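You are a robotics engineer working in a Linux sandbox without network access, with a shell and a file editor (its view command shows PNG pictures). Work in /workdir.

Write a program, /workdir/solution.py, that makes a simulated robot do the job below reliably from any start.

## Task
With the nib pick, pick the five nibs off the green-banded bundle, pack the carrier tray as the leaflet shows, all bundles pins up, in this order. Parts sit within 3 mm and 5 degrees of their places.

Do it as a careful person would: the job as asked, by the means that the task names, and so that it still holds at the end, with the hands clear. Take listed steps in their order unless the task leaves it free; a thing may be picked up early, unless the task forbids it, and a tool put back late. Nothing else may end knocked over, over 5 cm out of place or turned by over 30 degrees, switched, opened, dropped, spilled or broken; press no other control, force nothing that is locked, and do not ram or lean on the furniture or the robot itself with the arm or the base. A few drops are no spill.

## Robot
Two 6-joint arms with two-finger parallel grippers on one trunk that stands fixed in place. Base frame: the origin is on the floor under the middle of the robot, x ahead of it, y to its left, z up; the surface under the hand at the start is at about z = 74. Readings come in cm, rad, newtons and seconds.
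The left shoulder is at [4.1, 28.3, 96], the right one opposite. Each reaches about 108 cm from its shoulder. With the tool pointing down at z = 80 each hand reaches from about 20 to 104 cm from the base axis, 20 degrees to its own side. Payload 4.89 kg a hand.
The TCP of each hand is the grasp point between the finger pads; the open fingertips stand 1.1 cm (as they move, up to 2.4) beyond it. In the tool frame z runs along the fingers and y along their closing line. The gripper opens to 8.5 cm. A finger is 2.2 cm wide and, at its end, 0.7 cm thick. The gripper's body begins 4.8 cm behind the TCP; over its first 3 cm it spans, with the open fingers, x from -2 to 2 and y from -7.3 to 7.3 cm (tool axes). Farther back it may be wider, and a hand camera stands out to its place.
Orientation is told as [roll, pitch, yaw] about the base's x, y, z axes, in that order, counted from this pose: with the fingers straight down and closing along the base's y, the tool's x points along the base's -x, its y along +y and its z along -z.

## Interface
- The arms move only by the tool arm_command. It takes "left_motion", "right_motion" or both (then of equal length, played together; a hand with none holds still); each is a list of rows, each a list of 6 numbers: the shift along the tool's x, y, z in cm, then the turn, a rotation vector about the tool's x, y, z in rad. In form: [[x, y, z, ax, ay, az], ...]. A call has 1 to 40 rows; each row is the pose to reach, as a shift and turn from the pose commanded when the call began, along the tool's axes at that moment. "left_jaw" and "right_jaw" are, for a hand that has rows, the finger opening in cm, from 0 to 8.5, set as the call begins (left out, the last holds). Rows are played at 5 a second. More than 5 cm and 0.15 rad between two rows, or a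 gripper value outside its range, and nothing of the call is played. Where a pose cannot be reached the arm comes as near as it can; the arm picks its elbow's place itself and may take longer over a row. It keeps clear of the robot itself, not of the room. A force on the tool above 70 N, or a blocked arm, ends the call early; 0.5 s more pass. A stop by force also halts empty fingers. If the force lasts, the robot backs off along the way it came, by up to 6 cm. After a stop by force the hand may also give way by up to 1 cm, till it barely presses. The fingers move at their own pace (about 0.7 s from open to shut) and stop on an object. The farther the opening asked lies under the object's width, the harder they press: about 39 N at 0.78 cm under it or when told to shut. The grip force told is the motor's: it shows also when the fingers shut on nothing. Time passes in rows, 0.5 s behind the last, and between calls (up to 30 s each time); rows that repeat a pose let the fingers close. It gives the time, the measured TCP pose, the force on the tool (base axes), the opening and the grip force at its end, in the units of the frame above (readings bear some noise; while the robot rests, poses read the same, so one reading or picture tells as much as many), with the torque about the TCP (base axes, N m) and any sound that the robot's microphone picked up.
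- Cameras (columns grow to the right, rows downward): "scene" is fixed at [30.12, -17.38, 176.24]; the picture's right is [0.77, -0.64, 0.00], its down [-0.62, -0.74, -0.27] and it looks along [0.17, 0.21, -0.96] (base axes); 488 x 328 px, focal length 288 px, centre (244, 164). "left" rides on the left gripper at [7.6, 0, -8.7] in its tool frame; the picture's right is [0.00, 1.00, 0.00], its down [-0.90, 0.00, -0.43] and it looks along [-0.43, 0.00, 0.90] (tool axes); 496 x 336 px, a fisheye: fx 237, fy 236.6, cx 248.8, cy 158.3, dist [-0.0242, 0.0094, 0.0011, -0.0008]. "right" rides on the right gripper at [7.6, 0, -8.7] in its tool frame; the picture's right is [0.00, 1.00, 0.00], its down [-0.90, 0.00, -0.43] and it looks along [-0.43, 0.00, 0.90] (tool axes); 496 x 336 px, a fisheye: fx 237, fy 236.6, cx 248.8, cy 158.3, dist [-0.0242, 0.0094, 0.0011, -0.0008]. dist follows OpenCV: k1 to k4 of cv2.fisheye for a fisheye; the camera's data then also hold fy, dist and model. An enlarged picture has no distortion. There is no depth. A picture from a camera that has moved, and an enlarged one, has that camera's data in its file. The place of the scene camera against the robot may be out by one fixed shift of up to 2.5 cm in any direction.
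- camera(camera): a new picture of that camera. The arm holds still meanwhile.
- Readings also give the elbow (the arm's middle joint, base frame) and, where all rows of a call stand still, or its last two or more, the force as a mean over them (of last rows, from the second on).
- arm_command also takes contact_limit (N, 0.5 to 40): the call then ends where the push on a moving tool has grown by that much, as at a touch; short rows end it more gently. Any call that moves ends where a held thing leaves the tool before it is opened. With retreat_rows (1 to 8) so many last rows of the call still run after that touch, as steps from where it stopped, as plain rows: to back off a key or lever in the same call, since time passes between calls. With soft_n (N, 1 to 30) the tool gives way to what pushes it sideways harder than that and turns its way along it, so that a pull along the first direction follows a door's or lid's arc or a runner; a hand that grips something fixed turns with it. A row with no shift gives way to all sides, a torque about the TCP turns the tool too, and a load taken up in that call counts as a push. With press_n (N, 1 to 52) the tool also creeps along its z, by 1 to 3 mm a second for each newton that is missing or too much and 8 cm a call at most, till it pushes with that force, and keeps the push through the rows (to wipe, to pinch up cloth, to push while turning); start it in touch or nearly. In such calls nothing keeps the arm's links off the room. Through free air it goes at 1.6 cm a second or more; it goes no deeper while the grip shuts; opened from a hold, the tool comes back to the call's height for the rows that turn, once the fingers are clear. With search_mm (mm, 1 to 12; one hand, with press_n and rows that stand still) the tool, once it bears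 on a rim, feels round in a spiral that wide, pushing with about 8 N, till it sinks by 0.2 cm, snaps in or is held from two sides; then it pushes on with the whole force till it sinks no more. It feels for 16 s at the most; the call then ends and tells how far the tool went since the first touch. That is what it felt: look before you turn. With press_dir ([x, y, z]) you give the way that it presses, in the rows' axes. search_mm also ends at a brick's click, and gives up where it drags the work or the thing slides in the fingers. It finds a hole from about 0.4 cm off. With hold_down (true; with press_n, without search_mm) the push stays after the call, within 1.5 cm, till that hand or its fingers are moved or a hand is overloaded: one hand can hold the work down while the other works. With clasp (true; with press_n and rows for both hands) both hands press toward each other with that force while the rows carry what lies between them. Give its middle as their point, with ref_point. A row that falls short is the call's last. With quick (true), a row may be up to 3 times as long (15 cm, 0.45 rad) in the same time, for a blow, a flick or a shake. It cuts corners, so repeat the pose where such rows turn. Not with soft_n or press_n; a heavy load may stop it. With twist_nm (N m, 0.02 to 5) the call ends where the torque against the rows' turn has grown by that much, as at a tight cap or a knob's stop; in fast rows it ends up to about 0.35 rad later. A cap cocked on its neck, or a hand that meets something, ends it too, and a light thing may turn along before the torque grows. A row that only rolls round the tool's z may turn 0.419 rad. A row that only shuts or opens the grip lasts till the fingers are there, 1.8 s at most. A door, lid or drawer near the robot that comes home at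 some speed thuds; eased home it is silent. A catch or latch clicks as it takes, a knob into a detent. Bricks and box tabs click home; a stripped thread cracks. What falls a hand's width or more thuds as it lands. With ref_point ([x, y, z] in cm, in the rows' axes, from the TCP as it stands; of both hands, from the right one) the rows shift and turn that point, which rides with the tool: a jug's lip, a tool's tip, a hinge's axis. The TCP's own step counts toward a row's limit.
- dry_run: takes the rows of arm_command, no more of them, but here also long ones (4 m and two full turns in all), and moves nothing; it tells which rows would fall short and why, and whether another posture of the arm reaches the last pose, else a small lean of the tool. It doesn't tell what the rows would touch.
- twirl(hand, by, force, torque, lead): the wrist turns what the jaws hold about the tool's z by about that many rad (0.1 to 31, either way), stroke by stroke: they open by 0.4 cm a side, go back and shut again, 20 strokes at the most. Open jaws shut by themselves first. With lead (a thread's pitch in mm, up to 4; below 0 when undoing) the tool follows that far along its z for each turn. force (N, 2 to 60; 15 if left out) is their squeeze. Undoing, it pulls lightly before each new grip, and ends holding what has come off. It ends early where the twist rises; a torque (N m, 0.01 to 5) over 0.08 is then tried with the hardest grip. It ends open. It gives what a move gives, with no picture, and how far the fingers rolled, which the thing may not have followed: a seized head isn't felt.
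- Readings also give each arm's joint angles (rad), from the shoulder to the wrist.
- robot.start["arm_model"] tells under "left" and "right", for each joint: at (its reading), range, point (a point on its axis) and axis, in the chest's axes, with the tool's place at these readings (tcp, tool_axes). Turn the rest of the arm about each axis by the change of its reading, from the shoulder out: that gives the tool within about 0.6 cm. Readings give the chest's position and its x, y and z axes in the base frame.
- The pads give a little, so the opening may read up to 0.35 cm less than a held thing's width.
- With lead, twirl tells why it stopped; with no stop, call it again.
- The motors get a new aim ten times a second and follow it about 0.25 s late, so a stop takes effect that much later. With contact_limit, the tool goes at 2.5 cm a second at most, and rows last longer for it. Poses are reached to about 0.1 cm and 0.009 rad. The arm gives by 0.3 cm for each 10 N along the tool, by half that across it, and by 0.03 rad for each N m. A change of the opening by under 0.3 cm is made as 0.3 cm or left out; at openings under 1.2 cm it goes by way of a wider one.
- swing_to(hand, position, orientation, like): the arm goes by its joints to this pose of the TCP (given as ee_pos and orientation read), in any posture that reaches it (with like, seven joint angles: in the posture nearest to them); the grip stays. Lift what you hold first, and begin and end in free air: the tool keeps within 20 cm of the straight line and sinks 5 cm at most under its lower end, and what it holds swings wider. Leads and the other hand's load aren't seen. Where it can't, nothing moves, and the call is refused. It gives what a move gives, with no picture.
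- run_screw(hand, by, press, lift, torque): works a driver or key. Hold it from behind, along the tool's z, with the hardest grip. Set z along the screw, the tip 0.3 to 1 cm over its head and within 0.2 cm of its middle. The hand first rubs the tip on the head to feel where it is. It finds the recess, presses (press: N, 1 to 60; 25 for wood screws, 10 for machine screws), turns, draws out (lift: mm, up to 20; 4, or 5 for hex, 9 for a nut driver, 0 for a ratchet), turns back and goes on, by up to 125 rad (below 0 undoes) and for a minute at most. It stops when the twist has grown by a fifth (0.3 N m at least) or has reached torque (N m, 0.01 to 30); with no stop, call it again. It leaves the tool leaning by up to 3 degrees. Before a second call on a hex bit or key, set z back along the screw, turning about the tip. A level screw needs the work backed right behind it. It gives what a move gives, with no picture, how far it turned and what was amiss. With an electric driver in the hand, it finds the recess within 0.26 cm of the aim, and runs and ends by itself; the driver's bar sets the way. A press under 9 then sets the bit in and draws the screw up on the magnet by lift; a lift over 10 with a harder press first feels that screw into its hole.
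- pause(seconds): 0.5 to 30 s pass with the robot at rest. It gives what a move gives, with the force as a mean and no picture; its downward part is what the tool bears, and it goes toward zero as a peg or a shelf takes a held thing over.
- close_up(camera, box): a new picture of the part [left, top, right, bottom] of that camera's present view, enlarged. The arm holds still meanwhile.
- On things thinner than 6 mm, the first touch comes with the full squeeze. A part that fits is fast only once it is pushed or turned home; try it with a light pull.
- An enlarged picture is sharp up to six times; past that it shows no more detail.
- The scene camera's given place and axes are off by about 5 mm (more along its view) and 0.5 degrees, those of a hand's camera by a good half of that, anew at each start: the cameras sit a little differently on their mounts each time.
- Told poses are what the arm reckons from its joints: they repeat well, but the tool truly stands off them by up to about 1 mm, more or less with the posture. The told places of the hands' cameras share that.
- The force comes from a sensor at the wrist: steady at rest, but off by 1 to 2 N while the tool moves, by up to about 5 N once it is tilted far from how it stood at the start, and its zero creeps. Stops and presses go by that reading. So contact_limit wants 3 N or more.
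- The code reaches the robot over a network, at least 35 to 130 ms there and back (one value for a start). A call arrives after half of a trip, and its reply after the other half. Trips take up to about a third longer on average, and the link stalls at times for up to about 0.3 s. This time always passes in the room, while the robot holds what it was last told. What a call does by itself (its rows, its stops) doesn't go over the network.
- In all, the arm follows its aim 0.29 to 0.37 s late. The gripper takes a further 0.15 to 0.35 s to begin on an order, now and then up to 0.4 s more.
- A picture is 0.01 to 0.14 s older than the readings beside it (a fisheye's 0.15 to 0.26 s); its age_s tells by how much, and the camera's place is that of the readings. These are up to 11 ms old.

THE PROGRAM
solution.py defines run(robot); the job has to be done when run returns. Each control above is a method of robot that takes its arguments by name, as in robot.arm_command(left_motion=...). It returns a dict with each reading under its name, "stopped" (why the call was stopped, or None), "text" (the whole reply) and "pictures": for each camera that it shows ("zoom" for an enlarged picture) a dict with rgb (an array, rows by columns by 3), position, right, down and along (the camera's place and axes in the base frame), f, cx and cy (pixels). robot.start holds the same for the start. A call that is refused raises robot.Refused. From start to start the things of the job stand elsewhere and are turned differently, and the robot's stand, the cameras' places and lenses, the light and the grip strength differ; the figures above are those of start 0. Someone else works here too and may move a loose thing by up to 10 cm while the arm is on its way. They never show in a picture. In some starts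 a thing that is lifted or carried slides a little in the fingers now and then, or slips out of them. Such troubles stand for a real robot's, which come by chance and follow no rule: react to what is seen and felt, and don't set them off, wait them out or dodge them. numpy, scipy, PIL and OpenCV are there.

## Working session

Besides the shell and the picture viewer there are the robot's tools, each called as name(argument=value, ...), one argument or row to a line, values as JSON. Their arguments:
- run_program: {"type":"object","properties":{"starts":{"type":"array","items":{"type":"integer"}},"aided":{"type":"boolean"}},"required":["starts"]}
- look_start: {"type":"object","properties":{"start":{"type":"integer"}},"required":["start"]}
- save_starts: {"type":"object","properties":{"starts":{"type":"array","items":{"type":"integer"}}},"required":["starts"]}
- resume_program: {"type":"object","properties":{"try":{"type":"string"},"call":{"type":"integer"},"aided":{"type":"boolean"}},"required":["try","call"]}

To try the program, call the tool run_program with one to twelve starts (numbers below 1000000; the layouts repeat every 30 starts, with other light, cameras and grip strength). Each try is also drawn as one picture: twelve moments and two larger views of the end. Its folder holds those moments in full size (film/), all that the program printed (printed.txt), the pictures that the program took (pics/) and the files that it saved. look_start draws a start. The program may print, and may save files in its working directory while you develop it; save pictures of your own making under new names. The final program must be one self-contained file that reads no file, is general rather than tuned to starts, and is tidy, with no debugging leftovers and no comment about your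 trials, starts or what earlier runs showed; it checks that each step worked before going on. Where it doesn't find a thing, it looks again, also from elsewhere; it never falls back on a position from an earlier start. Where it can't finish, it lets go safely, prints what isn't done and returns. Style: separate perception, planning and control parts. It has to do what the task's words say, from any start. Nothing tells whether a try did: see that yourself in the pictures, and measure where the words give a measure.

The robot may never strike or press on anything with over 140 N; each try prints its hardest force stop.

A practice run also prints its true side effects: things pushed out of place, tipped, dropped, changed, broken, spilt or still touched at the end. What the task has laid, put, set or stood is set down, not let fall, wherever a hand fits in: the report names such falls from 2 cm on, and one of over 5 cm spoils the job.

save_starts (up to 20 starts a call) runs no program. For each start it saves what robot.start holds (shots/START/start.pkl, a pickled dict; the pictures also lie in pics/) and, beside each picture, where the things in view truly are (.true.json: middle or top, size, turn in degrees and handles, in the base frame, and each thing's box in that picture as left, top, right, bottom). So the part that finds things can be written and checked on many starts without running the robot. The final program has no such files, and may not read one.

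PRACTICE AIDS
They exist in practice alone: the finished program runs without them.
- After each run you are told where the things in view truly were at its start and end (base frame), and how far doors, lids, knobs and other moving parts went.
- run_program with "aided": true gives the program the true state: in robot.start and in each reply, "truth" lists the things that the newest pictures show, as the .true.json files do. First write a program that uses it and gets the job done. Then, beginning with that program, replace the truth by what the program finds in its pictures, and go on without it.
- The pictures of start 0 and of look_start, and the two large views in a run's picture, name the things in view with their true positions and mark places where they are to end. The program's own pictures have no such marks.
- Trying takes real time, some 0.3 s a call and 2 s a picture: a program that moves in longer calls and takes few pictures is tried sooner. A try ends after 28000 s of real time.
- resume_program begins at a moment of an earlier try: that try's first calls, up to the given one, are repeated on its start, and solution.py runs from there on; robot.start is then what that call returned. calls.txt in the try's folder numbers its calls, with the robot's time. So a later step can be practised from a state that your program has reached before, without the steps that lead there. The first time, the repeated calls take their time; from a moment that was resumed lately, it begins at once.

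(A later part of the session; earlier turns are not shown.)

run_program(
  starts=[216,223,224,229,225,233,234,235,236,237,238,239],
  aided=true,
)

```text
start 216: the program ran to its end; ended at 2669 s after 743 calls; force stops 0; side effects: none; picture: runs/031_start216/film.png
truly, at the start (base frame, cm): nib pick middle [68.0, -6.2, 75.7], turned -90.0 degrees; green-banded bundle middle [67.7, 8.8, 76.0], turned 161.0 degrees; carrier tray middle [82.3, 2.3, 76.2], turned -87.0 degrees; slotted divider middle [86.9, 24.0, 76.3], turned -90.0 degrees; slotted divider middle [100.6, 23.6, 75.9], turned -79.0 degrees; slotted divider middle [93.7, 24.0, 76.3], turned -90.0 degrees; slotted divider middle [97.1, 24.0, 76.3], turned -90.0 degrees; picked tube bundle middle [69.4, 34.4, 76.3], turned -81.0 degrees; picked tube bundle middle [77.1, 35.0, 77.7], turned -46.0 degrees; picked tube bundle middle [70.2, 24.0, 76.3], turned 86.0 degrees; picked tube bundle middle [77.9, 24.6, 76.3], turned -88.0 degrees; picked tube bundle middle [67.8, -24.3, 77.7], turned 73.0 degrees; picked tube bundle middle [75.6, -23.8, 76.3], turned 96.0 degrees; picked tube bundle middle [68.5, -34.6, 76.3], turned -84.0 degrees; picked tube bundle middle [76.3, -34.2, 77.7], turned -167.0 degrees; dust hood middle [94.7, -18.8, 77.2], turned -173.0 degrees
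truly, at the end (base frame, cm): nib pick middle [68.1, -6.1, 75.7], turned -89.0 degrees; green-banded bundle middle [66.4, 11.1, 77.4], turned 120.0 degrees; carrier tray middle [79.3, 2.5, 76.2], turned -87.0 degrees; slotted divider middle [79.4, 0.0, 76.3], turned 3.0 degrees; slotted divider middle [103.2, 24.1, 74.1], turned -79.0 degrees; slotted divider middle [93.7, 24.0, 76.3], turned -90.0 degrees; slotted divider middle [97.1, 27.6, 76.3], turned -90.0 degrees; picked tube bundle middle [69.4, 34.4, 76.3], turned -81.0 degrees; picked tube bundle middle [77.1, 35.0, 77.7], turned -46.0 degrees; picked tube bundle middle [70.2, 24.0, 76.3], turned 86.0 degrees; picked tube bundle middle [77.9, 24.6, 76.3], turned -88.0 degrees; picked tube bundle middle [67.8, -24.3, 77.7], turned 73.0 degrees; picked tube bundle middle [75.6, -23.8, 76.3], turned 96.0 degrees; picked tube bundle middle [68.5, -34.6, 76.3], turned -84.0 degrees; picked tube bundle middle [76.3, -34.2, 77.7], turned -167.0 degrees; dust hood middle [94.7, -18.8, 77.2], turned -173.0 degrees
[417 c235] Could not yet pick the nibs off the green bundle: a nib does not come off.
[680 c360] Could not yet fit the dividers: the divider slipped out of the left hand.
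[750 c374] Could not yet fit the dividers: the divider had to be drawn free.
[988 c420] Could not yet fit the dividers: the divider had to be drawn free.
[2669 c743] Not done: fit the dividers; put the green bundle in the middle; pack the eight other bundles; fit the hood; leave the pick on its rest
[2669 c743] real 3149 cpu 1572

start 223: the program ran to its end; ended at 1069 s after 534 calls; force stops 0; side effects: none; picture: runs/031_start223/film.png
truly, at the start (base frame, cm): nib pick middle [68.0, -1.2, 75.7], turned -90.0 degrees; green-banded bundle middle [66.4, 10.1, 76.0], turned 152.0 degrees; carrier tray middle [88.5, 3.0, 76.2], turned 92.0 degrees; slotted divider middle [85.5, 29.5, 75.9], turned -89.0 degrees; slotted divider middle [90.3, 29.0, 76.3], turned -90.0 degrees; slotted divider middle [93.7, 29.0, 76.3], turned -90.0 degrees; slotted divider middle [97.1, 29.0, 76.3], turned -90.0 degrees; picked tube bundle middle [67.9, 40.2, 76.3], turned -84.0 degrees; picked tube bundle middle [75.6, 40.5, 77.7], turned -49.0 degrees; picked tube bundle middle [68.1, 29.8, 76.3], turned 83.0 degrees; picked tube bundle middle [75.9, 30.0, 76.3], turned -91.0 degrees; picked tube bundle middle [70.2, -17.7, 77.7], turned 64.0 degrees; picked tube bundle middle [78.0, -18.4, 76.3], turned 87.0 degrees; picked tube bundle middle [69.2, -28.0, 76.3], turned -93.0 degrees; picked tube bundle middle [77.0, -28.7, 77.7], turned -176.0 degrees; dust hood middle [95.5, -18.4, 77.2], turned 99.0 degrees
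truly, at the end (base frame, cm): nib pick middle [68.0, -1.1, 75.7], turned -90.0 degrees; green-banded bundle middle [79.5, 1.6, 77.8], turned -76.0 degrees; carrier tray middle [79.5, 1.5, 76.2], turned 92.0 degrees; slotted divider middle [79.6, -1.0, 76.3], turned 2.0 degrees; slotted divider middle [79.4, 4.0, 76.3], turned 2.0 degrees; slotted divider middle [82.0, 1.6, 76.3], turned -88.0 degrees; slotted divider middle [76.9, 1.4, 76.3], turned -88.0 degrees; picked tube bundle middle [79.2, 6.6, 77.8], turned -45.0 degrees; picked tube bundle middle [74.3, 6.4, 77.8], turned -95.0 degrees; picked tube bundle middle [84.3, 6.8, 77.8], turned -45.0 degrees; picked tube bundle middle [84.5, 1.8, 77.8], turned -44.0 degrees; picked tube bundle middle [74.8, -3.8, 77.8], turned 110.0 degrees; picked tube bundle middle [74.5, 1.2, 77.8], turned 47.0 degrees; picked tube bundle middle [84.7, -3.3, 77.8], turned 47.0 degrees; picked tube bundle middle [79.7, -3.4, 77.8], turned -131.0 degrees; dust hood middle [79.5, 1.5, 80.5], turned 92.0 degrees
[496 c260] Could not yet fit the dividers: the divider slipped out of the left hand.
[1069 c534] The job is done.
[1069 c534] real 963 cpu 89

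start 224: the program ran to its end; ended at 1127 s after 578 calls; force stops 0; side effects: none; picture: runs/031_start224/film.png
truly, at the start (base frame, cm): nib pick middle [58.0, 3.8, 75.7], turned -90.0 degrees; green-banded bundle middle [63.0, 16.1, 76.0], turned 176.0 degrees; carrier tray middle [80.3, 13.1, 76.2], turned 179.0 degrees; slotted divider middle [76.9, 34.0, 76.3], turned -90.0 degrees; slotted divider middle [80.3, 34.0, 76.3], turned -90.0 degrees; slotted divider middle [83.7, 34.0, 76.3], turned -90.0 degrees; slotted divider middle [87.1, 34.0, 76.3], turned -90.0 degrees; picked tube bundle middle [57.9, 43.0, 76.3], turned -82.0 degrees; picked tube bundle middle [65.6, 43.6, 77.7], turned -47.0 degrees; picked tube bundle middle [58.5, 32.7, 76.3], turned 85.0 degrees; picked tube bundle middle [66.3, 33.1, 76.3], turned -89.0 degrees; picked tube bundle middle [60.1, -15.6, 77.7], turned 74.0 degrees; picked tube bundle middle [67.9, -15.0, 76.3], turned 97.0 degrees; picked tube bundle middle [60.8, -25.9, 76.3], turned -83.0 degrees; picked tube bundle middle [68.6, -25.4, 77.7], turned -166.0 degrees; dust hood middle [86.6, -11.4, 77.2], turned 96.0 degrees
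truly, at the end (base frame, cm): nib pick middle [58.0, 3.8, 75.7], turned -90.0 degrees; green-banded bundle middle [73.4, 8.8, 77.8], turned -74.0 degrees; carrier tray middle [73.3, 8.7, 76.2], turned 179.0 degrees; slotted divider middle [73.3, 6.2, 76.3], turned -1.0 degrees; slotted divider middle [73.4, 11.2, 76.3], turned -1.0 degrees; slotted divider middle [75.8, 8.7, 76.3], turned -91.0 degrees; slotted divider middle [70.8, 8.8, 76.3], turned -91.0 degrees; picked tube bundle middle [73.3, 13.8, 77.8], turned -46.0 degrees; picked tube bundle middle [68.4, 13.8, 77.8], turned -92.0 degrees; picked tube bundle middle [78.3, 13.7, 77.8], turned -46.0 degrees; picked tube bundle middle [68.3, 8.9, 77.8], turned -44.0 degrees; picked tube bundle middle [73.2, 3.6, 77.8], turned 117.0 degrees; picked tube bundle middle [78.2, 8.6, 77.8], turned 46.0 degrees; picked tube bundle middle [68.2, 3.7, 77.8], turned 52.0 degrees; picked tube bundle middle [78.3, 3.7, 77.8], turned -120.0 degrees; dust hood middle [73.3, 8.8, 80.5], turned 89.0 degrees
[976 c500] Could not yet pack the eight other bundles: the bundle slipped out of the right hand.
[1127 c578] The job is done.
[1127 c578] real 961 cpu 56

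start 229: the program ran to its end; ended at 1080 s after 546 calls; force stops 0; side effects: none; picture: runs/031_start229/film.png
truly, at the start (base frame, cm): nib pick middle [68.0, -1.2, 75.7], turned -90.0 degrees; green-banded bundle middle [68.4, 13.2, 76.0], turned 160.0 degrees; carrier tray middle [97.4, 0.3, 76.2], turned 1.0 degrees; slotted divider middle [85.6, 27.7, 75.9], turned -90.0 degrees; slotted divider middle [101.8, 26.1, 75.9], turned -107.0 degrees; slotted divider middle [93.7, 29.0, 76.3], turned -90.0 degrees; slotted divider middle [97.1, 29.0, 76.3], turned -90.0 degrees; picked tube bundle middle [69.4, 39.5, 76.3], turned -86.0 degrees; picked tube bundle middle [77.1, 39.5, 77.7], turned -50.0 degrees; picked tube bundle middle [69.3, 29.1, 76.3], turned 81.0 degrees; picked tube bundle middle [77.1, 29.0, 76.3], turned -93.0 degrees; picked tube bundle middle [70.1, -17.9, 77.7], turned 69.0 degrees; picked tube bundle middle [77.9, -17.9, 76.3], turned 92.0 degrees; picked tube bundle middle [70.0, -28.3, 76.3], turned -88.0 degrees; picked tube bundle middle [77.9, -28.3, 77.7], turned -171.0 degrees; dust hood middle [95.3, -22.6, 77.2], turned -88.0 degrees
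truly, at the end (base frame, cm): nib pick middle [67.9, -1.1, 75.7], turned -90.0 degrees; green-banded bundle middle [79.4, 0.3, 77.8], turned -44.0 degrees; carrier tray middle [79.4, 0.3, 76.2], turned 1.0 degrees; slotted divider middle [79.5, -2.2, 76.3], turned 1.0 degrees; slotted divider middle [79.4, 2.8, 76.3], turned 1.0 degrees; slotted divider middle [81.9, 0.4, 76.3], turned -89.0 degrees; slotted divider middle [76.9, 0.3, 76.3], turned -89.0 degrees; picked tube bundle middle [84.2, 5.4, 77.8], turned -44.0 degrees; picked tube bundle middle [74.4, 5.3, 77.8], turned -96.0 degrees; picked tube bundle middle [79.3, 5.4, 77.8], turned -45.0 degrees; picked tube bundle middle [84.3, 0.5, 77.8], turned -45.0 degrees; picked tube bundle middle [74.6, -4.8, 77.8], turned 115.0 degrees; picked tube bundle middle [74.4, 0.2, 77.8], turned 43.0 degrees; picked tube bundle middle [84.3, -4.7, 77.8], turned 45.0 degrees; picked tube bundle middle [79.5, -4.6, 77.8], turned -128.0 degrees; dust hood middle [79.5, 0.3, 80.5], turned -89.0 degrees
[151 c70] Could not yet pick the nibs off the green bundle: the green bundle is not where it was.
[1080 c546] The job is done.
[1080 c546] real 946 cpu 54

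start 225: the program ran to its end; ended at 1127 s after 571 calls; force stops 0; side effects: none; picture: runs/031_start225/film.png
truly, at the start (base frame, cm): nib pick middle [58.0, -16.2, 75.7], turned -90.0 degrees; green-banded bundle middle [59.2, -5.0, 76.0], turned 174.0 degrees; carrier tray middle [76.6, -7.4, 76.2], turned 130.0 degrees; slotted divider middle [73.5, 14.6, 74.1], turned -91.0 degrees; slotted divider middle [80.3, 14.0, 76.3], turned -90.0 degrees; slotted divider middle [83.7, 14.0, 76.3], turned -90.0 degrees; slotted divider middle [87.1, 14.0, 76.3], turned -90.0 degrees; picked tube bundle middle [59.0, 28.1, 76.3], turned -92.0 degrees; picked tube bundle middle [66.7, 27.2, 77.7], turned -57.0 degrees; picked tube bundle middle [57.8, 17.8, 76.3], turned 75.0 degrees; picked tube bundle middle [65.6, 16.8, 76.3], turned -99.0 degrees; picked tube bundle middle [56.8, -37.9, 77.7], turned 71.0 degrees; picked tube bundle middle [64.6, -37.6, 76.3], turned 94.0 degrees; picked tube bundle middle [57.0, -48.2, 76.3], turned -86.0 degrees; picked tube bundle middle [64.9, -48.0, 77.7], turned -169.0 degrees; dust hood middle [82.6, -39.2, 77.2], turned -81.0 degrees
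truly, at the end (base frame, cm): nib pick middle [58.1, -16.1, 75.7], turned -90.0 degrees; green-banded bundle middle [76.8, -6.1, 77.8], turned -1.0 degrees; carrier tray middle [76.8, -6.1, 76.2], turned 131.0 degrees; slotted divider middle [78.5, -8.0, 76.3], turned -139.0 degrees; slotted divider middle [75.2, -4.2, 76.3], turned 40.0 degrees; slotted divider middle [78.7, -4.5, 76.3], turned -49.0 degrees; slotted divider middle [75.0, -7.7, 76.3], turned -49.0 degrees; picked tube bundle middle [80.6, -2.9, 77.8], turned 1.0 degrees; picked tube bundle middle [77.4, 1.1, 77.8], turned -57.0 degrees; picked tube bundle middle [73.5, -2.3, 77.8], turned 0.0 degrees; picked tube bundle middle [69.8, -5.5, 77.8], turned -1.0 degrees; picked tube bundle middle [76.2, -13.1, 77.8], turned 71.0 degrees; picked tube bundle middle [83.8, -6.5, 77.8], turned 1.0 degrees; picked tube bundle middle [80.0, -9.8, 77.8], turned 0.0 degrees; picked tube bundle middle [73.0, -9.2, 77.8], turned -169.0 degrees; dust hood middle [76.8, -6.1, 80.5], turned -49.0 degrees
[1127 c571] The job is done.
[1127 c571] real 976 cpu 50

start 233: the program ran to its end; ended at 1069 s after 548 calls; force stops 0; side effects: none; picture: runs/031_start233/film.png
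truly, at the start (base frame, cm): nib pick middle [48.0, -11.2, 75.7], turned -90.0 degrees; green-banded bundle middle [47.6, -0.1, 76.0], turned 180.0 degrees; carrier tray middle [67.8, -5.9, 76.2], turned -170.0 degrees; slotted divider middle [66.9, 19.0, 76.3], turned -90.0 degrees; slotted divider middle [70.3, 19.0, 76.3], turned -90.0 degrees; slotted divider middle [73.7, 19.0, 76.3], turned -90.0 degrees; slotted divider middle [77.1, 19.0, 76.3], turned -90.0 degrees; picked tube bundle middle [48.9, 25.0, 76.3], turned -82.0 degrees; picked tube bundle middle [56.7, 25.6, 77.7], turned -46.0 degrees; picked tube bundle middle [49.6, 14.6, 76.3], turned 86.0 degrees; picked tube bundle middle [57.4, 15.2, 76.3], turned -89.0 degrees; picked tube bundle middle [48.6, -32.8, 77.7], turned 64.0 degrees; picked tube bundle middle [56.4, -33.6, 76.3], turned 87.0 degrees; picked tube bundle middle [47.5, -43.1, 76.3], turned -93.0 degrees; picked tube bundle middle [55.4, -43.9, 77.7], turned -176.0 degrees; dust hood middle [75.8, -36.0, 77.2], turned 73.0 degrees
truly, at the end (base frame, cm): nib pick middle [47.9, -11.1, 75.7], turned -90.0 degrees; green-banded bundle middle [67.9, -5.8, 77.8], turned -103.0 degrees; carrier tray middle [67.8, -5.9, 76.2], turned -170.0 degrees; slotted divider middle [68.3, -8.4, 76.3], turned 10.0 degrees; slotted divider middle [67.4, -3.5, 76.3], turned 10.0 degrees; slotted divider middle [70.3, -5.5, 76.3], turned 100.0 degrees; slotted divider middle [65.4, -6.4, 76.3], turned 101.0 degrees; picked tube bundle middle [66.9, -1.0, 77.8], turned 5.0 degrees; picked tube bundle middle [71.8, -0.1, 77.8], turned -76.0 degrees; picked tube bundle middle [62.0, -1.9, 77.8], turned -30.0 degrees; picked tube bundle middle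 [72.6, -4.9, 77.8], turned -31.0 degrees; picked tube bundle middle [63.8, -11.9, 77.8], turned 125.0 degrees; picked tube bundle middle [62.7, -6.9, 77.8], turned 30.0 degrees; picked tube bundle middle [73.5, -10.0, 77.8], turned 0.0 degrees; picked tube bundle middle [68.8, -10.8, 77.8], turned -116.0 degrees; dust hood middle [67.8, -5.9, 80.5], turned 101.0 degrees
[150 c71] Could not yet pick the nibs off the green bundle: the green bundle is not where it was.
[201 c93] Could not yet pick the nibs off the green bundle: the green bundle slipped out of the left hand.
[1069 c548] The job is done.
[1069 c548] real 917 cpu 52

start 234: the program ran to its end; ended at 1136 s after 591 calls; force stops 0; side effects: none; picture: runs/031_start234/film.png
truly, at the start (base frame, cm): nib pick middle [48.0, -16.2, 75.7], turned -90.0 degrees; green-banded bundle middle [49.6, -3.6, 76.0], turned 154.0 degrees; carrier tray middle [71.2, -10.1, 76.2], turned -162.0 degrees; slotted divider middle [66.9, 14.0, 76.3], turned -90.0 degrees; slotted divider middle [81.8, 10.1, 75.9], turned -97.0 degrees; slotted divider middle [73.7, 14.0, 76.3], turned -90.0 degrees; slotted divider middle [77.1, 14.0, 76.3], turned -90.0 degrees; picked tube bundle middle [49.5, 21.5, 76.3], turned -87.0 degrees; picked tube bundle middle [57.3, 21.3, 77.7], turned -52.0 degrees; picked tube bundle middle [49.2, 11.1, 76.3], turned 80.0 degrees; picked tube bundle middle [57.0, 10.9, 76.3], turned -94.0 degrees; picked tube bundle middle [51.6, -34.9, 77.7], turned 67.0 degrees; picked tube bundle middle [59.4, -35.3, 76.3], turned 90.0 degrees; picked tube bundle middle [51.1, -45.2, 76.3], turned -90.0 degrees; picked tube bundle middle [58.9, -45.6, 77.7], turned -173.0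 degrees; dust hood middle [80.4, -44.4, 77.2], turned -171.0 degrees
truly, at the end (base frame, cm): nib pick middle [48.0, -16.2, 75.7], turned -90.0 degrees; green-banded bundle middle [71.2, -10.3, 77.8], turned 65.0 degrees; carrier tray middle [71.3, -10.1, 76.2], turned -162.0 degrees; slotted divider middle [72.0, -12.6, 76.3], turned -162.0 degrees; slotted divider middle [70.5, -7.8, 76.3], turned 18.0 degrees; slotted divider middle [73.7, -9.4, 76.3], turned -72.0 degrees; slotted divider middle [68.9, -11.0, 76.3], turned -72.0 degrees; picked tube bundle middle [64.8, -6.9, 77.8], turned -29.0 degrees; picked tube bundle middle [74.4, -3.8, 77.8], turned -82.0 degrees; picked tube bundle middle [69.6, -5.4, 77.8], turned -30.0 degrees; picked tube bundle middle [76.0, -8.5, 77.8], turned -30.0 degrees; picked tube bundle middle [68.1, -16.6, 77.8], turned 127.0 degrees; picked tube bundle middle [66.4, -11.9, 77.8], turned 62.0 degrees; picked tube bundle middle [77.4, -13.4, 77.8], turned 1.0 degrees; picked tube bundle middle [72.8, -15.0, 77.8], turned -114.0 degrees; dust hood middle [71.2, -10.1, 80.5], turned -161.0 degrees
[390 c214] Could not yet fit the dividers: the divider is not where it was.
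[551 c284] Could not yet put the green bundle in the middle: the green bundle slipped out of the left hand.
[615 c324] Could not yet put the green bundle in the middle: the green bundle slipped out of the right hand.
[824 c433] Could not yet pack the eight other bundles: the bundle is not where it was.
[1136 c591] The job is done.
[1136 c591] real 1020 cpu 100

start 235: the program ran to its end; ended at 1032 s after 526 calls; force stops 0; side effects: none; picture: runs/031_start235/film.png
truly, at the start (base frame, cm): nib pick middle [48.0, -16.2, 75.7], turned -90.0 degrees; green-banded bundle middle [54.9, -4.6, 76.0], turned 166.0 degrees; carrier tray middle [70.4, -10.3, 76.2], turned -180.0 degrees; slotted divider middle [66.9, 14.0, 76.3], turned -90.0 degrees; slotted divider middle [70.3, 14.0, 76.3], turned -90.0 degrees; slotted divider middle [73.7, 14.0, 76.3], turned -90.0 degrees; slotted divider middle [77.1, 14.0, 76.3], turned -90.0 degrees; picked tube bundle middle [49.4, 21.8, 76.3], turned -86.0 degrees; picked tube bundle middle [57.1, 21.8, 77.7], turned -51.0 degrees; picked tube bundle middle [49.2, 11.4, 76.3], turned 81.0 degrees; picked tube bundle middle [57.0, 11.3, 76.3], turned -93.0 degrees; picked tube bundle middle [50.8, -33.6, 77.7], turned 59.0 degrees; picked tube bundle middle [58.4, -35.1, 76.3], turned 81.0 degrees; picked tube bundle middle [48.7, -43.7, 76.3], turned -99.0 degrees; picked tube bundle middle [56.4, -45.3, 77.7], turned 179.0 degrees; dust hood middle [83.7, -43.9, 77.2], turned 91.0 degrees
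truly, at the end (base frame, cm): nib pick middle [48.1, -16.2, 75.7], turned -90.0 degrees; green-banded bundle middle [70.4, -10.1, 77.8], turned -45.0 degrees; carrier tray middle [70.5, -10.2, 76.2], turned -180.0 degrees; slotted divider middle [70.5, -12.7, 76.3], turned 0.0 degrees; slotted divider middle [70.5, -7.7, 76.3], turned -180.0 degrees; slotted divider middle [73.0, -10.2, 76.3], turned 90.0 degrees; slotted divider middle [68.0, -10.3, 76.3], turned 90.0 degrees; picked tube bundle middle [65.4, -5.2, 77.8], turned -15.0 degrees; picked tube bundle middle [75.5, -5.1, 77.8], turned -97.0 degrees; picked tube bundle middle [70.4, -5.3, 77.8], turned -46.0 degrees; picked tube bundle middle [75.4, -10.1, 77.8], turned -44.0 degrees; picked tube bundle middle [65.5, -15.3, 77.8], turned 101.0 degrees; picked tube bundle middle [65.3, -10.3, 77.8], turned 15.0 degrees; picked tube bundle middle [75.4, -15.1, 77.8], turned -16.0 degrees; picked tube bundle middle [70.5, -15.2, 77.8], turned -136.0 degrees; dust hood middle [70.5, -10.2, 80.5], turned 90.0 degrees
[1032 c526] The job is done.
[1032 c526] real 914 cpu 46

start 236: the program ran to its end; ended at 1098 s after 573 calls; force stops 0; side effects: none; picture: runs/031_start236/film.png
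truly, at the start (base frame, cm): nib pick middle [68.0, -1.2, 75.7], turned -90.0 degrees; green-banded bundle middle [69.6, 11.6, 76.0], turned -169.0 degrees; carrier tray middle [89.8, 5.6, 76.2], turned 165.0 degrees; slotted divider middle [86.9, 29.0, 76.3], turned -90.0 degrees; slotted divider middle [90.3, 29.0, 76.3], turned -90.0 degrees; slotted divider middle [93.7, 29.0, 76.3], turned -90.0 degrees; slotted divider middle [97.1, 29.0, 76.3], turned -90.0 degrees; picked tube bundle middle [70.4, 38.3, 76.3], turned -84.0 degrees; picked tube bundle middle [78.2, 38.6, 77.7], turned -48.0 degrees; picked tube bundle middle [70.8, 27.9, 76.3], turned 83.0 degrees; picked tube bundle middle [78.6, 28.1, 76.3], turned -91.0 degrees; picked tube bundle middle [67.0, -20.8, 77.7], turned 72.0 degrees; picked tube bundle middle [74.8, -20.5, 76.3], turned 95.0 degrees; picked tube bundle middle [67.4, -31.2, 76.3], turned -85.0 degrees; picked tube bundle middle [75.3, -30.9, 77.7], turned -168.0 degrees; dust hood middle [94.7, -18.3, 77.2], turned -63.0 degrees
truly, at the end (base frame, cm): nib pick middle [68.0, -1.2, 75.7], turned -90.0 degrees; green-banded bundle middle [79.8, -0.2, 77.8], turned -44.0 degrees; carrier tray middle [79.8, -0.2, 76.2], turned 179.0 degrees; slotted divider middle [82.4, -0.3, 76.3], turned -91.0 degrees; slotted divider middle [77.4, -0.2, 76.3], turned -91.0 degrees; slotted divider middle [79.9, 2.3, 76.3], turned -1.0 degrees; slotted divider middle [79.9, -2.7, 76.3], turned 0.0 degrees; picked tube bundle middle [79.8, 4.8, 77.8], turned -43.0 degrees; picked tube bundle middle [75.1, 4.9, 77.8], turned -94.0 degrees; picked tube bundle middle [84.9, 4.8, 77.8], turned -44.0 degrees; picked tube bundle middle [74.9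, -0.1, 77.8], turned -46.0 degrees; picked tube bundle middle [74.9, -5.2, 77.8], turned 116.0 degrees; picked tube bundle middle [84.8, -0.3, 77.8], turned 48.0 degrees; picked tube bundle middle [84.7, -5.3, 77.8], turned 44.0 degrees; picked tube bundle middle [79.8, -5.2, 77.8], turned -122.0 degrees; dust hood middle [79.8, -0.2, 80.5], turned -91.0 degrees
[636 c335] Could not yet pack the eight other bundles: the bundle slipped out of the left hand.
[699 c369] Could not yet pack the eight other bundles: the bundle slipped out of the left hand.
[1014 c526] Could not yet pack the eight other bundles: the bundle slipped out of the right hand.
[1098 c573] The job is done.
[1098 c573] real 960 cpu 60

start 237: the program ran to its end; ended at 1010 s after 534 calls; force stops 0; side effects: none; picture: runs/031_start237/film.png
truly, at the start (base frame, cm): nib pick middle [63.0, -11.2, 75.7], turned -90.0 degrees; green-banded bundle middle [62.1, -0.8, 76.0], turned -172.0 degrees; carrier tray middle [78.6, -4.2, 76.2], turned -90.0 degrees; slotted divider middle [81.9, 19.0, 76.3], turned -90.0 degrees; slotted divider middle [85.3, 19.0, 76.3], turned -90.0 degrees; slotted divider middle [88.7, 19.0, 76.3], turned -90.0 degrees; slotted divider middle [92.1, 19.0, 76.3], turned -90.0 degrees; picked tube bundle middle [65.9, 25.4, 76.3], turned -88.0 degrees; picked tube bundle middle [73.6, 25.1, 77.7], turned -53.0 degrees; picked tube bundle middle [65.4, 15.1, 76.3], turned 79.0 degrees; picked tube bundle middle [73.2, 14.7, 76.3], turned -95.0 degrees; picked tube bundle middle [64.6, -27.6, 77.7], turned 65.0 degrees; picked tube bundle middle [72.4, -28.2, 76.3], turned 88.0 degrees; picked tube bundle middle [63.7, -37.9, 76.3], turned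 -92.0 degrees; picked tube bundle middle [71.6, -38.6, 77.7], turned -175.0 degrees; dust hood middle [89.8, -24.4, 77.2], turned 98.0 degrees
truly, at the end (base frame, cm): nib pick middle [63.0, -11.1, 75.7], turned -90.0 degrees; green-banded bundle middle [76.3, -4.0, 77.8], turned -47.0 degrees; carrier tray middle [76.4, -4.1, 76.2], turned -89.0 degrees; slotted divider middle [76.5, -6.6, 76.3], turned 1.0 degrees; slotted divider middle [76.4, -1.6, 76.3], turned 1.0 degrees; slotted divider middle [78.9, -4.1, 76.3], turned -89.0 degrees; slotted divider middle [73.9, -4.1, 76.3], turned -89.0 degrees; picked tube bundle middle [71.3, 0.9, 77.8], turned -46.0 degrees; picked tube bundle middle [81.5, 1.0, 77.8], turned -99.0 degrees; picked tube bundle middle [76.4, 1.0, 77.8], turned -45.0 degrees; picked tube bundle middle [81.3, -3.9, 77.8], turned -46.0 degrees; picked tube bundle middle [76.5, -9.2, 77.8], turned 110.0 degrees; picked tube bundle middle [71.5, -4.2, 77.8], turned 46.0 degrees; picked tube bundle middle [81.5, -9.1, 77.8], turned 44.0 degrees; picked tube bundle middle [71.6, -9.1, 77.8], turned -130.0 degrees; dust hood middle [76.4, -4.1, 80.5], turned 91.0 degrees
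[514 c278] Could not yet put the green bundle in the middle: the green bundle is not where it was.
[1010 c534] The job is done.
[1010 c534] real 883 cpu 51

start 238: the program ran to its end; ended at 1008 s after 520 calls; force stops 0; side effects: none; picture: runs/031_start238/film.png
truly, at the start (base frame, cm): nib pick middle [58.0, -1.2, 75.7], turned -90.0 degrees; green-banded bundle middle [65.3, 4.6, 76.0], turned 168.0 degrees; carrier tray middle [82.6, 4.7, 76.2], turned -101.0 degrees; slotted divider middle [76.9, 29.0, 76.3], turned -90.0 degrees; slotted divider middle [91.7, 25.1, 75.9], turned -91.0 degrees; slotted divider middle [83.7, 29.0, 76.3], turned -90.0 degrees; slotted divider middle [87.1, 29.0, 76.3], turned -90.0 degrees; picked tube bundle middle [60.1, 37.3, 76.3], turned -85.0 degrees; picked tube bundle middle [67.9, 37.4, 77.7], turned -50.0 degrees; picked tube bundle middle [60.2, 26.9, 76.3], turned 82.0 degrees; picked tube bundle middle [68.0, 26.9, 76.3], turned -92.0 degrees; picked tube bundle middle [59.2, -23.5, 77.7], turned 69.0 degrees; picked tube bundle middle [67.0, -23.6, 76.3], turned 92.0 degrees; picked tube bundle middle [58.9, -33.8, 76.3], turned -88.0 degrees; picked tube bundle middle [66.8, -34.0, 77.7], turned -171.0 degrees; dust hood middle [83.7, -21.6, 77.2], turned -89.0 degrees
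truly, at the end (base frame, cm): nib pick middle [58.0, -1.2, 75.7], turned -90.0 degrees; green-banded bundle middle [78.6, 1.8, 77.8], turned -32.0 degrees; carrier tray middle [78.8, 1.7, 76.2], turned -101.0 degrees; slotted divider middle [81.2, 1.3, 76.3], turned -101.0 degrees; slotted divider middle [76.3, 2.2, 76.3], turned -101.0 degrees; slotted divider middle [79.2, 4.2, 76.3], turned -11.0 degrees; slotted divider middle [78.3, -0.7, 76.3], turned -11.0 degrees; picked tube bundle middle [84.5, 5.8, 77.8], turned -59.0 degrees; picked tube bundle middle [74.9, 7.7, 77.8], turned -111.0 degrees; picked tube bundle middle [79.6, 6.7, 77.8], turned -60.0 degrees; picked tube bundle middle [73.9, 2.8, 77.8], turned -59.0 degrees; picked tube bundle middle [82.7, -4.2, 77.8], turned 99.0 degrees; picked tube bundle middle [83.5, 0.8, 77.8], turned 30.0 degrees; picked tube bundle middle [72.9, -2.3, 77.8], turned 30.0 degrees; picked tube bundle middle [77.9, -3.1, 77.8], turned -143.0 degrees; dust hood middle [78.8, 1.7, 80.5], turned -101.0 degrees
[1008 c520] The job is done.
[1008 c520] real 892 cpu 47

start 239: the program ran to its end; ended at 1041 s after 513 calls; force stops 0; side effects: none; picture: runs/031_start239/film.png
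truly, at the start (base frame, cm): nib pick middle [53.0, -1.2, 75.7], turned -90.0 degrees; green-banded bundle middle [50.3, 9.9, 76.0], turned 170.0 degrees; carrier tray middle [69.2, 0.9, 76.2], turned 95.0 degrees; slotted divider middle [71.9, 29.0, 76.3], turned -90.0 degrees; slotted divider middle [86.2, 19.0, 75.9], turned -90.0 degrees; slotted divider middle [78.7, 29.0, 76.3], turned -90.0 degrees; slotted divider middle [82.1, 29.0, 76.3], turned -90.0 degrees; picked tube bundle middle [55.3, 38.4, 76.3], turned -92.0 degrees; picked tube bundle middle [63.0, 37.6, 77.7], turned -56.0 degrees; picked tube bundle middle [54.1, 28.1, 76.3], turned 75.0 degrees; picked tube bundle middle [61.9, 27.2, 76.3], turned -99.0 degrees; picked tube bundle middle [55.4, -19.7, 77.7], turned 65.0 degrees; picked tube bundle middle [63.2, -20.3, 76.3], turned 88.0 degrees; picked tube bundle middle [54.5, -30.0, 76.3], turned -92.0 degrees; picked tube bundle middle [62.4, -30.7, 77.7], turned -175.0 degrees; dust hood middle [80.4, -23.5, 77.2], turned -93.0 degrees
truly, at the end (base frame, cm): nib pick middle [53.0, -1.2, 75.7], turned -90.0 degrees; green-banded bundle middle [69.2, 0.9, 77.8], turned -43.0 degrees; carrier tray middle [69.2, 0.8, 76.2], turned 95.0 degrees; slotted divider middle [69.5, -1.7, 76.3], turned 5.0 degrees; slotted divider middle [69.0, 3.3, 76.3], turned -175.0 degrees; slotted divider middle [71.8, 1.1, 76.3], turned 95.0 degrees; slotted divider middle [66.8, 0.7, 76.3], turned 95.0 degrees; picked tube bundle middle [63.8, 5.4, 77.8], turned -76.0 degrees; picked tube bundle middle [73.9, 6.3, 77.8], turned -100.0 degrees; picked tube bundle middle [68.8, 6.0, 77.8], turned -44.0 degrees; picked tube bundle middle [74.1, 1.3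, 77.8], turned -44.0 degrees; picked tube bundle middle [69.7, -4.2, 77.8], turned 109.0 degrees; picked tube bundle middle [64.3, 0.5, 77.8], turned 44.0 degrees; picked tube bundle middle [74.6, -3.8, 77.8], turned 45.0 degrees; picked tube bundle middle [64.8, -4.5, 77.8], turned -130.0 degrees; dust hood middle [69.3, 0.9, 80.5], turned -85.0 degrees
[1041 c513] The job is done.
[1041 c513] real 912 cpu 58
```

```bash
cd /workdir && grep -v "^\[.*\] fallen" runs/031_start216/log.txt | cut -c1-230 | sed -n 1,400p | awk 'NR<=260' | grep -vE "divider votes" | sed -n 20,230p
```

```text
[162 c72 v30]   seen green bundle [67.46  8.94 76.  ] change [-0.22  0.12  0.  ] [0.5 0.  0. ] vs truth [-0.24  0.14  0.  ] yaw 0.0/161.0 tilt 90.0/90
[169 c75 v30] gap 4.03
[175 c77 v30] take pick [68.017 -6.245 75.7  ] [68.014 -7.245 77.   ] [ 0.002  0.707 -0.707] 2.59
[183 c80 v31] refit pick 0.75
[183 c80 v31]   seen pick [67.97 -6.28 75.7 ] change [-0.05 -0.04  0.  ] [0.  0.  0.2] vs truth [-0.03 -0.08  0.  ] yaw 90.0/-90.0 tilt 0.0/0
[190 c83 v31] gap 1.04
[200 c90 v33] star [0.15, 0.039]
[200 c90 v33] star [0.145, 0.04]
[200 c90 v33] cap share 0.98
[200 c90 v33] cap [72.512  2.765 87.799] reliefs [16.701 16.622 16.936 15.867 16.046]
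[200 c91 v34] refit_held pick 0.98
[200 c91 v34]   seen pick [75.39 -4.98 84.99] change [-0.07 -0.02 -0.02] [ 0.1 -2.8 -0.3] vs truth [-0.01 -0.18 -0.01] yaw 89.6/-90.0 tilt 17.7/15
[210 c97 v34] floor at -0.17 3.5 [ 0.001 -0.003] [-0.318  0.011 -0.043]
[219 c103 v36] star [0.146, 0.042]
[219 c103 v36] star [0.147, 0.037]
[219 c103 v36] cap share 1.0
[219 c103 v36] cap [72.507  2.722 87.807] reliefs [ 0.575 17.031 17.414 16.071 17.449]
[219 c104 v37] refit_held pick 1.0
[219 c104 v37]   seen pick [75.47 -5.2  84.84] change [-0.01 -0.02 -0.01] [ 0.1  0.7 -0. ] vs truth [-0.03 -0.1  -0.06] yaw 89.6/-90.0 tilt 17.0/15
[232 c112 v37] floor at -0.33 3.6 [ 0.071 -0.019] [-0.395  0.001 -0.142]
[242 c118 v39] star [0.148, 0.041]
[242 c118 v39] star [0.144, 0.033]
[242 c118 v39] cap share 0.83
[242 c118 v39] cap [72.49   2.771 87.78 ] reliefs [ 0.449 17.032 16.799 15.053 15.91 ]
[242 c119 v40] refit_held pick 0.98
[242 c119 v40]   seen pick [75.42 -5.32 84.88] change [-0.05  0.02 -0.  ] [ 0.1 -0.3  0.1] vs truth [-0.08 -0.12 -0.02] yaw 89.6/-90.0 tilt 17.4/15
[253 c126 v40] floor at -0.25 4.3 [ 0.021 -0.009] [-0.344 -0.038 -0.127]
[262 c132 v42] star [0.138, 0.036]
[262 c132 v42] star [0.143, 0.045]
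[262 c132 v42] cap share 1.0
[262 c132 v42] cap [72.504  2.825 87.71 ] reliefs [ 0.681 16.82  16.267 16.037 17.109]
[262 c133 v43] refit_held pick 0.99
[262 c133 v43]   seen pick [75.47 -5.28 84.76] change [ 0.   -0.02 -0.  ] [0.  0.3 0. ] vs truth [-0.03 -0.18 -0.04] yaw 89.6/-90.0 tilt 17.1/15
[274 c140 v43] floor at -0.25 4.1 [0.006 0.012] [-0.336  0.045 -0.028]
[283 c146 v45] star [0.149, 0.035]
[283 c146 v45] star [0.15, 0.037]
[283 c146 v45] cap share 1.0
[283 c146 v45] cap [72.504  2.781 87.734] reliefs [ 0.646 16.549 15.495  0.815 16.662]
[283 c147 v46] refit_held pick 1.0
[283 c147 v46]   seen pick [75.47 -5.32 84.79] change [ 0.01 -0.01 -0.03] [ 0.  -0.2 -0. ] vs truth [-0.03 -0.12 -0.11] yaw 89.6/-90.0 tilt 17.3/15
[296 c155 v46] floor at -0.33 5.6 [0.007 0.045] [-0.336  0.036 -0.113]
[306 c161 v48] star [0.145, 0.037]
[306 c161 v48] star [0.143, 0.031]
[306 c161 v48] cap share 0.92
[306 c161 v48] cap [72.502  2.777 87.741] reliefs [ 0.518 16.986 16.39   0.837 16.101]
[306 c162 v49] refit_held pick 0.99
[306 c162 v49]   seen pick [75.46 -5.34 84.83] change [-0.   -0.02  0.02] [ 0.  -0.2  0. ] vs truth [-0.04 -0.14 -0.07] yaw 89.7/-90.0 tilt 17.5/15
[318 c170 v49] floor at -0.33 3.5 [-0.031 -0.06 ] [-0.331  0.015 -0.073]
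[328 c176 v51] star [0.145, 0.035]
[328 c176 v51] star [0.148, 0.041]
[328 c176 v51] cap share 1.0
[328 c176 v51] cap [72.485  2.745 87.79 ] reliefs [ 0.541 17.01  15.596  1.027 15.662]
[328 c177 v52] refit_held pick 1.0
[328 c177 v52]   seen pick [75.39 -5.33 84.83] change [-0.02  0.01  0.02] [ 0.   0.4 -0.1] vs truth [-0.11 -0.13 -0.07] yaw 89.6/-90.0 tilt 17.2/15
[340 c185 v52] floor at -0.33 3.5 [ 0.013 -0.015] [-0.39  -0.041 -0.154]
[350 c191 v54] star [0.147, 0.043]
[350 c191 v54] star [0.15, 0.032]
[350 c191 v54] cap share 0.91
[350 c191 v54] cap [72.499  2.786 87.756] reliefs [ 0.625 16.153  1.048  0.863 15.564]
[350 c192 v55] refit_held pick 0.99
[350 c192 v55]   seen pick [75.46 -5.39 84.92] change [ 0.01 -0.07  0.01] [ 0.  -0.8  0. ] vs truth [-0.04 -0.19 -0.08] yaw 89.6/-90.0 tilt 17.9/16
[362 c199 v55] floor at -0.25 4.1 [-0.008 -0.018] [-0.358 -0.01  -0.043]
[371 c205 v57] star [0.142, 0.036]
[371 c205 v57] star [0.146, 0.037]
[371 c205 v57] cap share 0.94
[371 c205 v57] cap [72.502  2.775 87.776] reliefs [ 0.437 16.599  0.958  0.692 16.245]
[371 c206 v58] refit_held pick 0.99
[371 c206 v58]   seen pick [75.46 -5.28 84.79] change [0.02 0.   0.03] [ 0.   0.6 -0. ] vs truth [-0.04 -0.18 -0.01] yaw 89.6/-90.0 tilt 17.3/16
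[383 c213 v58] floor at -0.25 3.6 [0.007 0.052] [-0.309 -0.039 -0.11 ]
[392 c219 v60] star [0.15, 0.037]
[392 c219 v60] star [0.144, 0.04]
[392 c219 v60] cap share 1.0
[392 c219 v60] cap [72.501  2.802 87.744] reliefs [ 0.516  0.7    0.927  0.982 16.525]
[392 c220 v61] refit_held pick 0.99
[392 c220 v61]   seen pick [75.42 -5.32 84.86] change [-0.   -0.03 -0.02] [ 0.  -0.2  0. ] vs truth [-0.08 -0.12 -0.04] yaw 89.6/-90.0 tilt 17.5/16
[403 c227 v61] floor at -0.25 3.6 [0.016 0.033] [-0.353  0.033 -0.067]
[413 c233 v63] star [0.148, 0.037]
[413 c233 v63] star [0.146, 0.035]
[413 c233 v63] cap share 1.0
[413 c233 v63] cap [72.49   2.865 87.704] reliefs [ 0.455  0.571  1.088  0.788 16.711]
[417 c235 v63] Could not yet pick the nibs off the green bundle: a nib does not come off.
[417 c235 v63]   at persist:2720 > pick_nibs:2773 > clear:2643
[425 c238 v63]    reply right stopped in row 12 (right hand): CONTACT [ 0.607  0.032 -0.689] [ 1.  -0.4  0. ] 1.04 []
[425 c238 v63] set down pick [67.998 -6.247 75.7  ] 0.1
[447 c246 v63]    reply left stopped in row 10 (left hand): CONTACT [ 0.766  0.005 -0.833] [-0.4 -0.7  3. ] 4.03 []
[447 c246 v63] set down green bundle [66.471 11.003 74.   ] 0.31
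[465 c253 v64] refit pick 0.98
[465 c253 v64]   seen pick [68.11 -6.2  75.7 ] change [0.08 0.06 0.  ] [0.  0.  0.1] vs truth [ 0.01 -0.1   0.  ] yaw 90.0/-90.0 tilt 0.0/0
[465 c253 v64] take green bundle [66.424 10.973 76.95 ] [66.024 11.665 78.3  ] [ 0.354 -0.612 -0.707] 5.58
[478 c258 v65]   seen green bundle [66.45 11.   77.39] change [0.02 0.03 0.  ] [  0.    0.  179.9] vs truth [ 0.05  0.   -0.01] yaw 30.0/30.0 tilt 0.0/0
[485 c261 v65] gap 4.0
[497 c264 v65] take pick [68.109 -6.196 75.7  ] [68.11  -7.196 77.   ] [-0.     0.707 -0.707] 2.59
[504 c267 v66] refit pick 0.77
[504 c267 v66]   seen pick [68.03 -6.23 75.7 ] change [-0.08 -0.04  0.  ] [0.  0.  0.1] vs truth [-0.07 -0.13  0.  ] yaw 90.2/-90.0 tilt 0.0/0
[511 c270 v66] gap 1.04
[521 c277 v68] star [0.146, 0.043]
[521 c277 v68] star [0.148, 0.037]
[521 c277 v68] cap share 0.86
[521 c277 v68] cap [72.305  3.086 87.709] reliefs [ 0.538  0.734 15.467  0.585  0.458]
[521 c278 v69] refit_held pick 0.98
[521 c278 v69]   seen pick [75.4  -4.98 84.97] change [-0.08 -0.01 -0.03] [ 0.  -2.1 -0.3] vs truth [-0.1  -0.18 -0.03] yaw 89.7/-90.0 tilt 17.2/15
[531 c284 v69] floor at -0.17 3.5 [0.027 0.022] [-0.332  0.007 -0.072]
[541 c290 v71] star [0.145, 0.033]
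[541 c290 v71] star [0.146, 0.035]
[541 c290 v71] cap share 1.0
[541 c290 v71] cap [72.337  3.191 87.615] reliefs [ 0.409  0.789 17.03   0.595  0.482]
[541 c291 v72] refit_held pick 1.0
[541 c291 v72]   seen pick [75.26 -5.02 84.76] change [-0.01 -0.02 -0.01] [-0.  -0.2 -0.2] vs truth [-0.04 -0.12 -0.04] yaw 89.5/-90.0 tilt 17.4/15
[552 c298 v72] floor at -0.25 4.2 [-0.011  0.011] [-0.398  0.011 -0.023]
[561 c304 v74] star [0.146, 0.039]
[561 c304 v74] star [0.141, 0.032]
[561 c304 v74] cap share 1.0
[561 c304 v74] cap [72.337  3.155 87.639] reliefs [0.47  0.515 0.534 0.623 0.497]
[565 c307 v75] refit_held pick 0.98
[565 c307 v75]   seen pick [75.26 -8.71 85.73] change [-0.01  0.04 -0.  ] [ 0.   1.  -0.2] vs truth [-0.14 -0.11 -0.07] yaw 89.4/-90.0 tilt 16.4/15
[573 c310 v75]    reply right stopped in row 12 (right hand): CONTACT [ 0.621  0.011 -0.607] [ 0.6 -0.6  0.1] 1.04 []
[573 c310 v75] set down pick [67.998 -6.247 75.7  ] 0.05
[578 c314 v76] refit pick 0.77
[578 c314 v76]   seen pick [68.06 -6.18 75.7 ] change [0.06 0.03 0.  ] [0.  0.  0.6] vs truth [-0.04 -0.08  0.  ] yaw 90.5/-89.0 tilt 0.0/0
[595 c319 v76]    reply left stopped in row 9 (left hand): CONTACT [ 0.819 -0.065 -0.849] [-0.9 -2.   3. ] 4.0 []
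[595 c319 v76] set down green bundle [66.388 11.026 74.   ] 0.36
[600 c322 v76] STEP fit the dividers
[600 c322 v76] tray goal [79.312  2.257 74.079] 0.0
[600 c322 v76] take tray [82.312  2.257 74.079] [74.449  1.926 78.689] [ 0.  0. -1.] 2.59
[606 c324 v77] refit tray 1.0
[606 c324 v77]   seen tray [82.38  2.24 74.  ] change [ 0.07 -0.01 -0.08] [0.  0.  0.3] vs truth [ 0.08 -0.06 -2.2 ] yaw 2.7/-87.0 tilt 0.0/0
[613 c327 v77] gap 1.04
[618 c330 v77]    reply left stopped in row 8 (left hand): CONTACT [ 0.095 -0.023 -0.84 ] [-0.4  0.1 -0.8] 1.04 []
[628 c335 v78] refit tray 0.96
[628 c335 v78]   seen tray [79.28  2.51 74.  ] change [-0.04  0.16  0.  ] [0.  0.  0.5] vs truth [-0.02  0.01 -2.2 ] yaw 2.9/-87.0 tilt 0.0/0
[628 c335 v78] take divider [86.91  23.989 76.1  ] [86.91  23.989 78.143] [ 0.  0. -1.] 1.85
[632 c337 v79] refit divider 0.95
[632 c337 v79]   seen divider [86.9  24.04 76.3 ] change [-0.01  0.05  0.2 ] [ 0.  0. -0.] vs truth [-0.    0.04  0.  ] yaw 90.2/-90.0 tilt 0.0/0
[640 c340 v79] gap 0.29
[648 c344 v80] refit_held divider 1.0
[648 c344 v80]   seen divider [79.38  0.06 82.46] change [ 0.01 -0.02  0.  ] [-0.   0.   0.1] vs truth [-0.02 -0.04 -0.04] yaw -177.4/2.0 tilt 0.1/0
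[648 c345 v81] refit tray 0.99
[648 c345 v81]   seen tray [79.27  2.48 74.  ] change [-0.   -0.02  0.  ] [0. 0. 0.] vs truth [-0.03 -0.02 -2.2 ] yaw 3.0/-87.0 tilt 0.0/0
[657 c347 v81]    reply left stopped in row 31 (left hand): CONTACT [-0.05  -0.023 -0.92 ] [0.6 0.5 0.1] 0.29 []
[657 c347 v81] inserted 0.0
[657 c347 v81] lowered divider 0.0
[664 c352 v82] refit tray 0.99
[664 c352 v82]   seen tray [79.29  2.5  74.  ] change [0.02 0.01 0.  ] [0. 0. 0.] vs truth [-0.01 -0.   -2.2 ] yaw 3.0/-87.0 tilt 0.0/0
[664 c353 v83] refit divider 0.94
[664 c353 v83]   seen divider [79.42 -0.   76.3 ] change [ 0. -0.  0.] [0.  0.  0.2] vs truth [ 0.02 -0.    0.  ] yaw -176.8/3.0 tilt 0.0/0
[664 c353 v83] misfit divider 0.0
[664 c353 v83] take divider [100.417  23.706  76.1  ] [100.018  23.628  78.842] [ 0.243  0.048 -0.969] 2.221105938881776
[669 c355 v84] refit divider 0.94
[669 c355 v84]   seen divider [100.59  23.8   75.9 ] change [ 0.17  0.09 -0.2 ] [0.  0.  0.1] vs truth [-0.01  0.2   0.  ] yaw 101.2/-79.0 tilt 0.0/0
[677 c358 v84] gap 0.29
[680 c360 v84]    reply left stopped in row 5 (left hand): the held thing left the tool; the commanded pose is now the measured one [-19.286  15.455  -0.248] [ 0.  -0.2  0.1] 0.0 []
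[680 c360 v84] Could not yet fit the dividers: the divider slipped out of the left hand.
[680 c360 v84]   at persist:2720 > pack_dividers:2814 > seat:2568 > hover:2554 > travel:2111 > fly:2095 > follow:2080 > play:2058 > feel_load:2067
[691 c368 v88] round divider LEVEL [103.2  24.1  74.1] t90 (err 0.06 t90) STEREO [103.3  24.1  74.1] t93 (err 0.11 t90) [103.3  24.1  74.1] t93 (err 0.11 t90)
[691 c368 v88] round divider LEVEL [103.2  24.1  74.1] t90 (err 0.06 t90) [97.2 24.1 76.1] t180 (err 0.24 t180) [93.8 24.1 76.1] t180 (err 0.22 t180) STEREO
[691 c368 v88] looked for divider [98.207 21.532 76.   ] 0.0 [([103.2, 24.1, 74.1], 0), ([97.2, 24.1, 76.1], 0), ([93.8, 24.0, 76.1], 0)]
[691 c368 v88] rake [102.254  24.275  76.741] [ 0.383 -0.071 -0.921] [array([-1.91 , 10.833,  0.   ]), array([-8.426,  7.071,  0.   ])]
[731 c371 v88]    reply left stopped in row 14 (left hand): CONTACT [-0.154  0.293 -0.772] [ 0.  -0.8  3.1] 0.0 []
[750 c374 v88] Could not yet fit the dividers: the divider had to be drawn free.
[750 c374 v88]   at persist:2720 > pack_dividers:2805 > stand_up:2516 > take:2424
[763 c382 v92] round divider LEVEL STEREO
[763 c382 v92] round divider LEVEL STEREO
[763 c382 v92] looked for divider [92.829 42.011 76.   ] 0.0 []
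[803 c390 v96] round divider LEVEL STEREO
[803 c390 v96] round divider LEVEL STEREO
[803 c390 v96] looked for divider [100.829  42.011  76.   ] 0.0 []
[844 c398 v100] round divider LEVEL STEREO
[844 c398 v100] round divider LEVEL STEREO
[844 c398 v100] looked for divider [92.829 50.011 76.   ] 0.0 []
[886 c406 v104] round divider LEVEL STEREO
[886 c406 v104] round divider LEVEL STEREO
[886 c406 v104] looked for divider [84.829 42.011 76.   ] 0.0 []
[927 c414 v108] round divider LEVEL STEREO [103.2  24.1  74.2] t94 (err 0.15 t90)
[927 c414 v108] round divider LEVEL [97.2 25.4 76.1] t180 (err 0.26 t180) [93.8 24.1 76.1] t180 (err 0.25 t180) STEREO
[927 c414 v108] looked for divider [92.829 34.011 76.   ] 0.0 [([103.2, 24.1, 74.2], 1), ([97.2, 24.1, 76.1], 0), ([93.8, 24.0, 76.1], 0)]
[927 c414 v108] rake [102.337  24.266  76.838] [ 0.383 -0.071 -0.921] [array([-1.91 , 10.833,  0.   ]), array([-8.426,  7.071,  0.   ])]
[969 c417 v108]    reply left stopped in row 14 (left hand): CONTACT [ 0.095 -0.325 -0.674] [-0.5 -1.4  3.1] 0.0 []
[988 c420 v108] Could not yet fit the dividers: the divider had to be drawn free.
[988 c420 v108]   at persist:2719 > restore_order:2742 > straighten:2493 > take:2424
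[1001 c428 v112] round divider LEVEL STEREO
[1001 c428 v112] round divider LEVEL STEREO
[1001 c428 v112] looked for divider [92.911 42.001 76.   ] 0.0 []
[1041 c436 v116] round divider LEVEL STEREO
[1041 c436 v116] round divider LEVEL STEREO
[1041 c436 v116] looked for divider [100.911  42.001  76.   ] 0.0 []
[1082 c444 v120] round divider LEVEL STEREO
[1082 c444 v120] round divider LEVEL STEREO
[1082 c444 v120] looked for divider [92.911 50.001 76.   ] 0.0 []
[1124 c452 v124] round divider LEVEL STEREO
[1124 c452 v124] round divider LEVEL STEREO
[1124 c452 v124] looked for divider [84.911 42.001 76.   ] 0.0 []
[1164 c460 v128] round divider LEVEL STEREO [103.3  24.1  74.2] t94 (err 0.11 t90)
[1164 c460 v128] round divider LEVEL [97.2 26.  76.1] t180 (err 0.28 t180) STEREO [93.1 24.8 77.2] t180 (err 1.32 t180)
[1164 c460 v128] looked for divider [92.911 34.001 76.   ] 0.0 [([103.3, 24.1, 74.2], 1), ([97.2, 24.1, 76.1], 0), ([93.8, 24.0, 76.1], 0)]
[1164 c460 v128] rake [102.379  24.261  76.754] [ 0.383 -0.07  -0.921] [array([-1.91 , 10.833,  0.   ]), array([-8.426,  7.071,  0.   ])]
[1206 c463 v128]    reply left stopped in row 13 (left hand): CONTACT [ 0.108 -0.283 -0.769] [ 0.3 -0.7  2.8] 0.0 []
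[1226 c466 v128] Could not yet fit the dividers: the divider had to be drawn free.
[1226 c466 v128]   at persist:2719 > restore_order:2742 > straighten:2493 > take:2424
[1240 c474 v132] round divider LEVEL STEREO
[1240 c474 v132] round divider LEVEL STEREO
[1240 c474 v132] looked for divider [92.953 41.997 76.   ] 0.0 []
[1280 c482 v136] round divider LEVEL STEREO
[1280 c482 v136] round divider LEVEL STEREO
[1280 c482 v136] looked for divider [100.953  41.997  76.   ] 0.0 []
[1322 c490 v140] round divider LEVEL STEREO
[1322 c490 v140] round divider LEVEL STEREO
[1322 c490 v140] looked for divider [92.953 49.997 76.   ] 0.0 []
[1365 c498 v144] round divider LEVEL STEREO
[1365 c498 v144] round divider LEVEL STEREO
[1365 c498 v144] looked for divider [84.953 41.997 76.   ] 0.0 []
[1406 c506 v148] round divider LEVEL STEREO [103.2  24.1  74.3] t94
```

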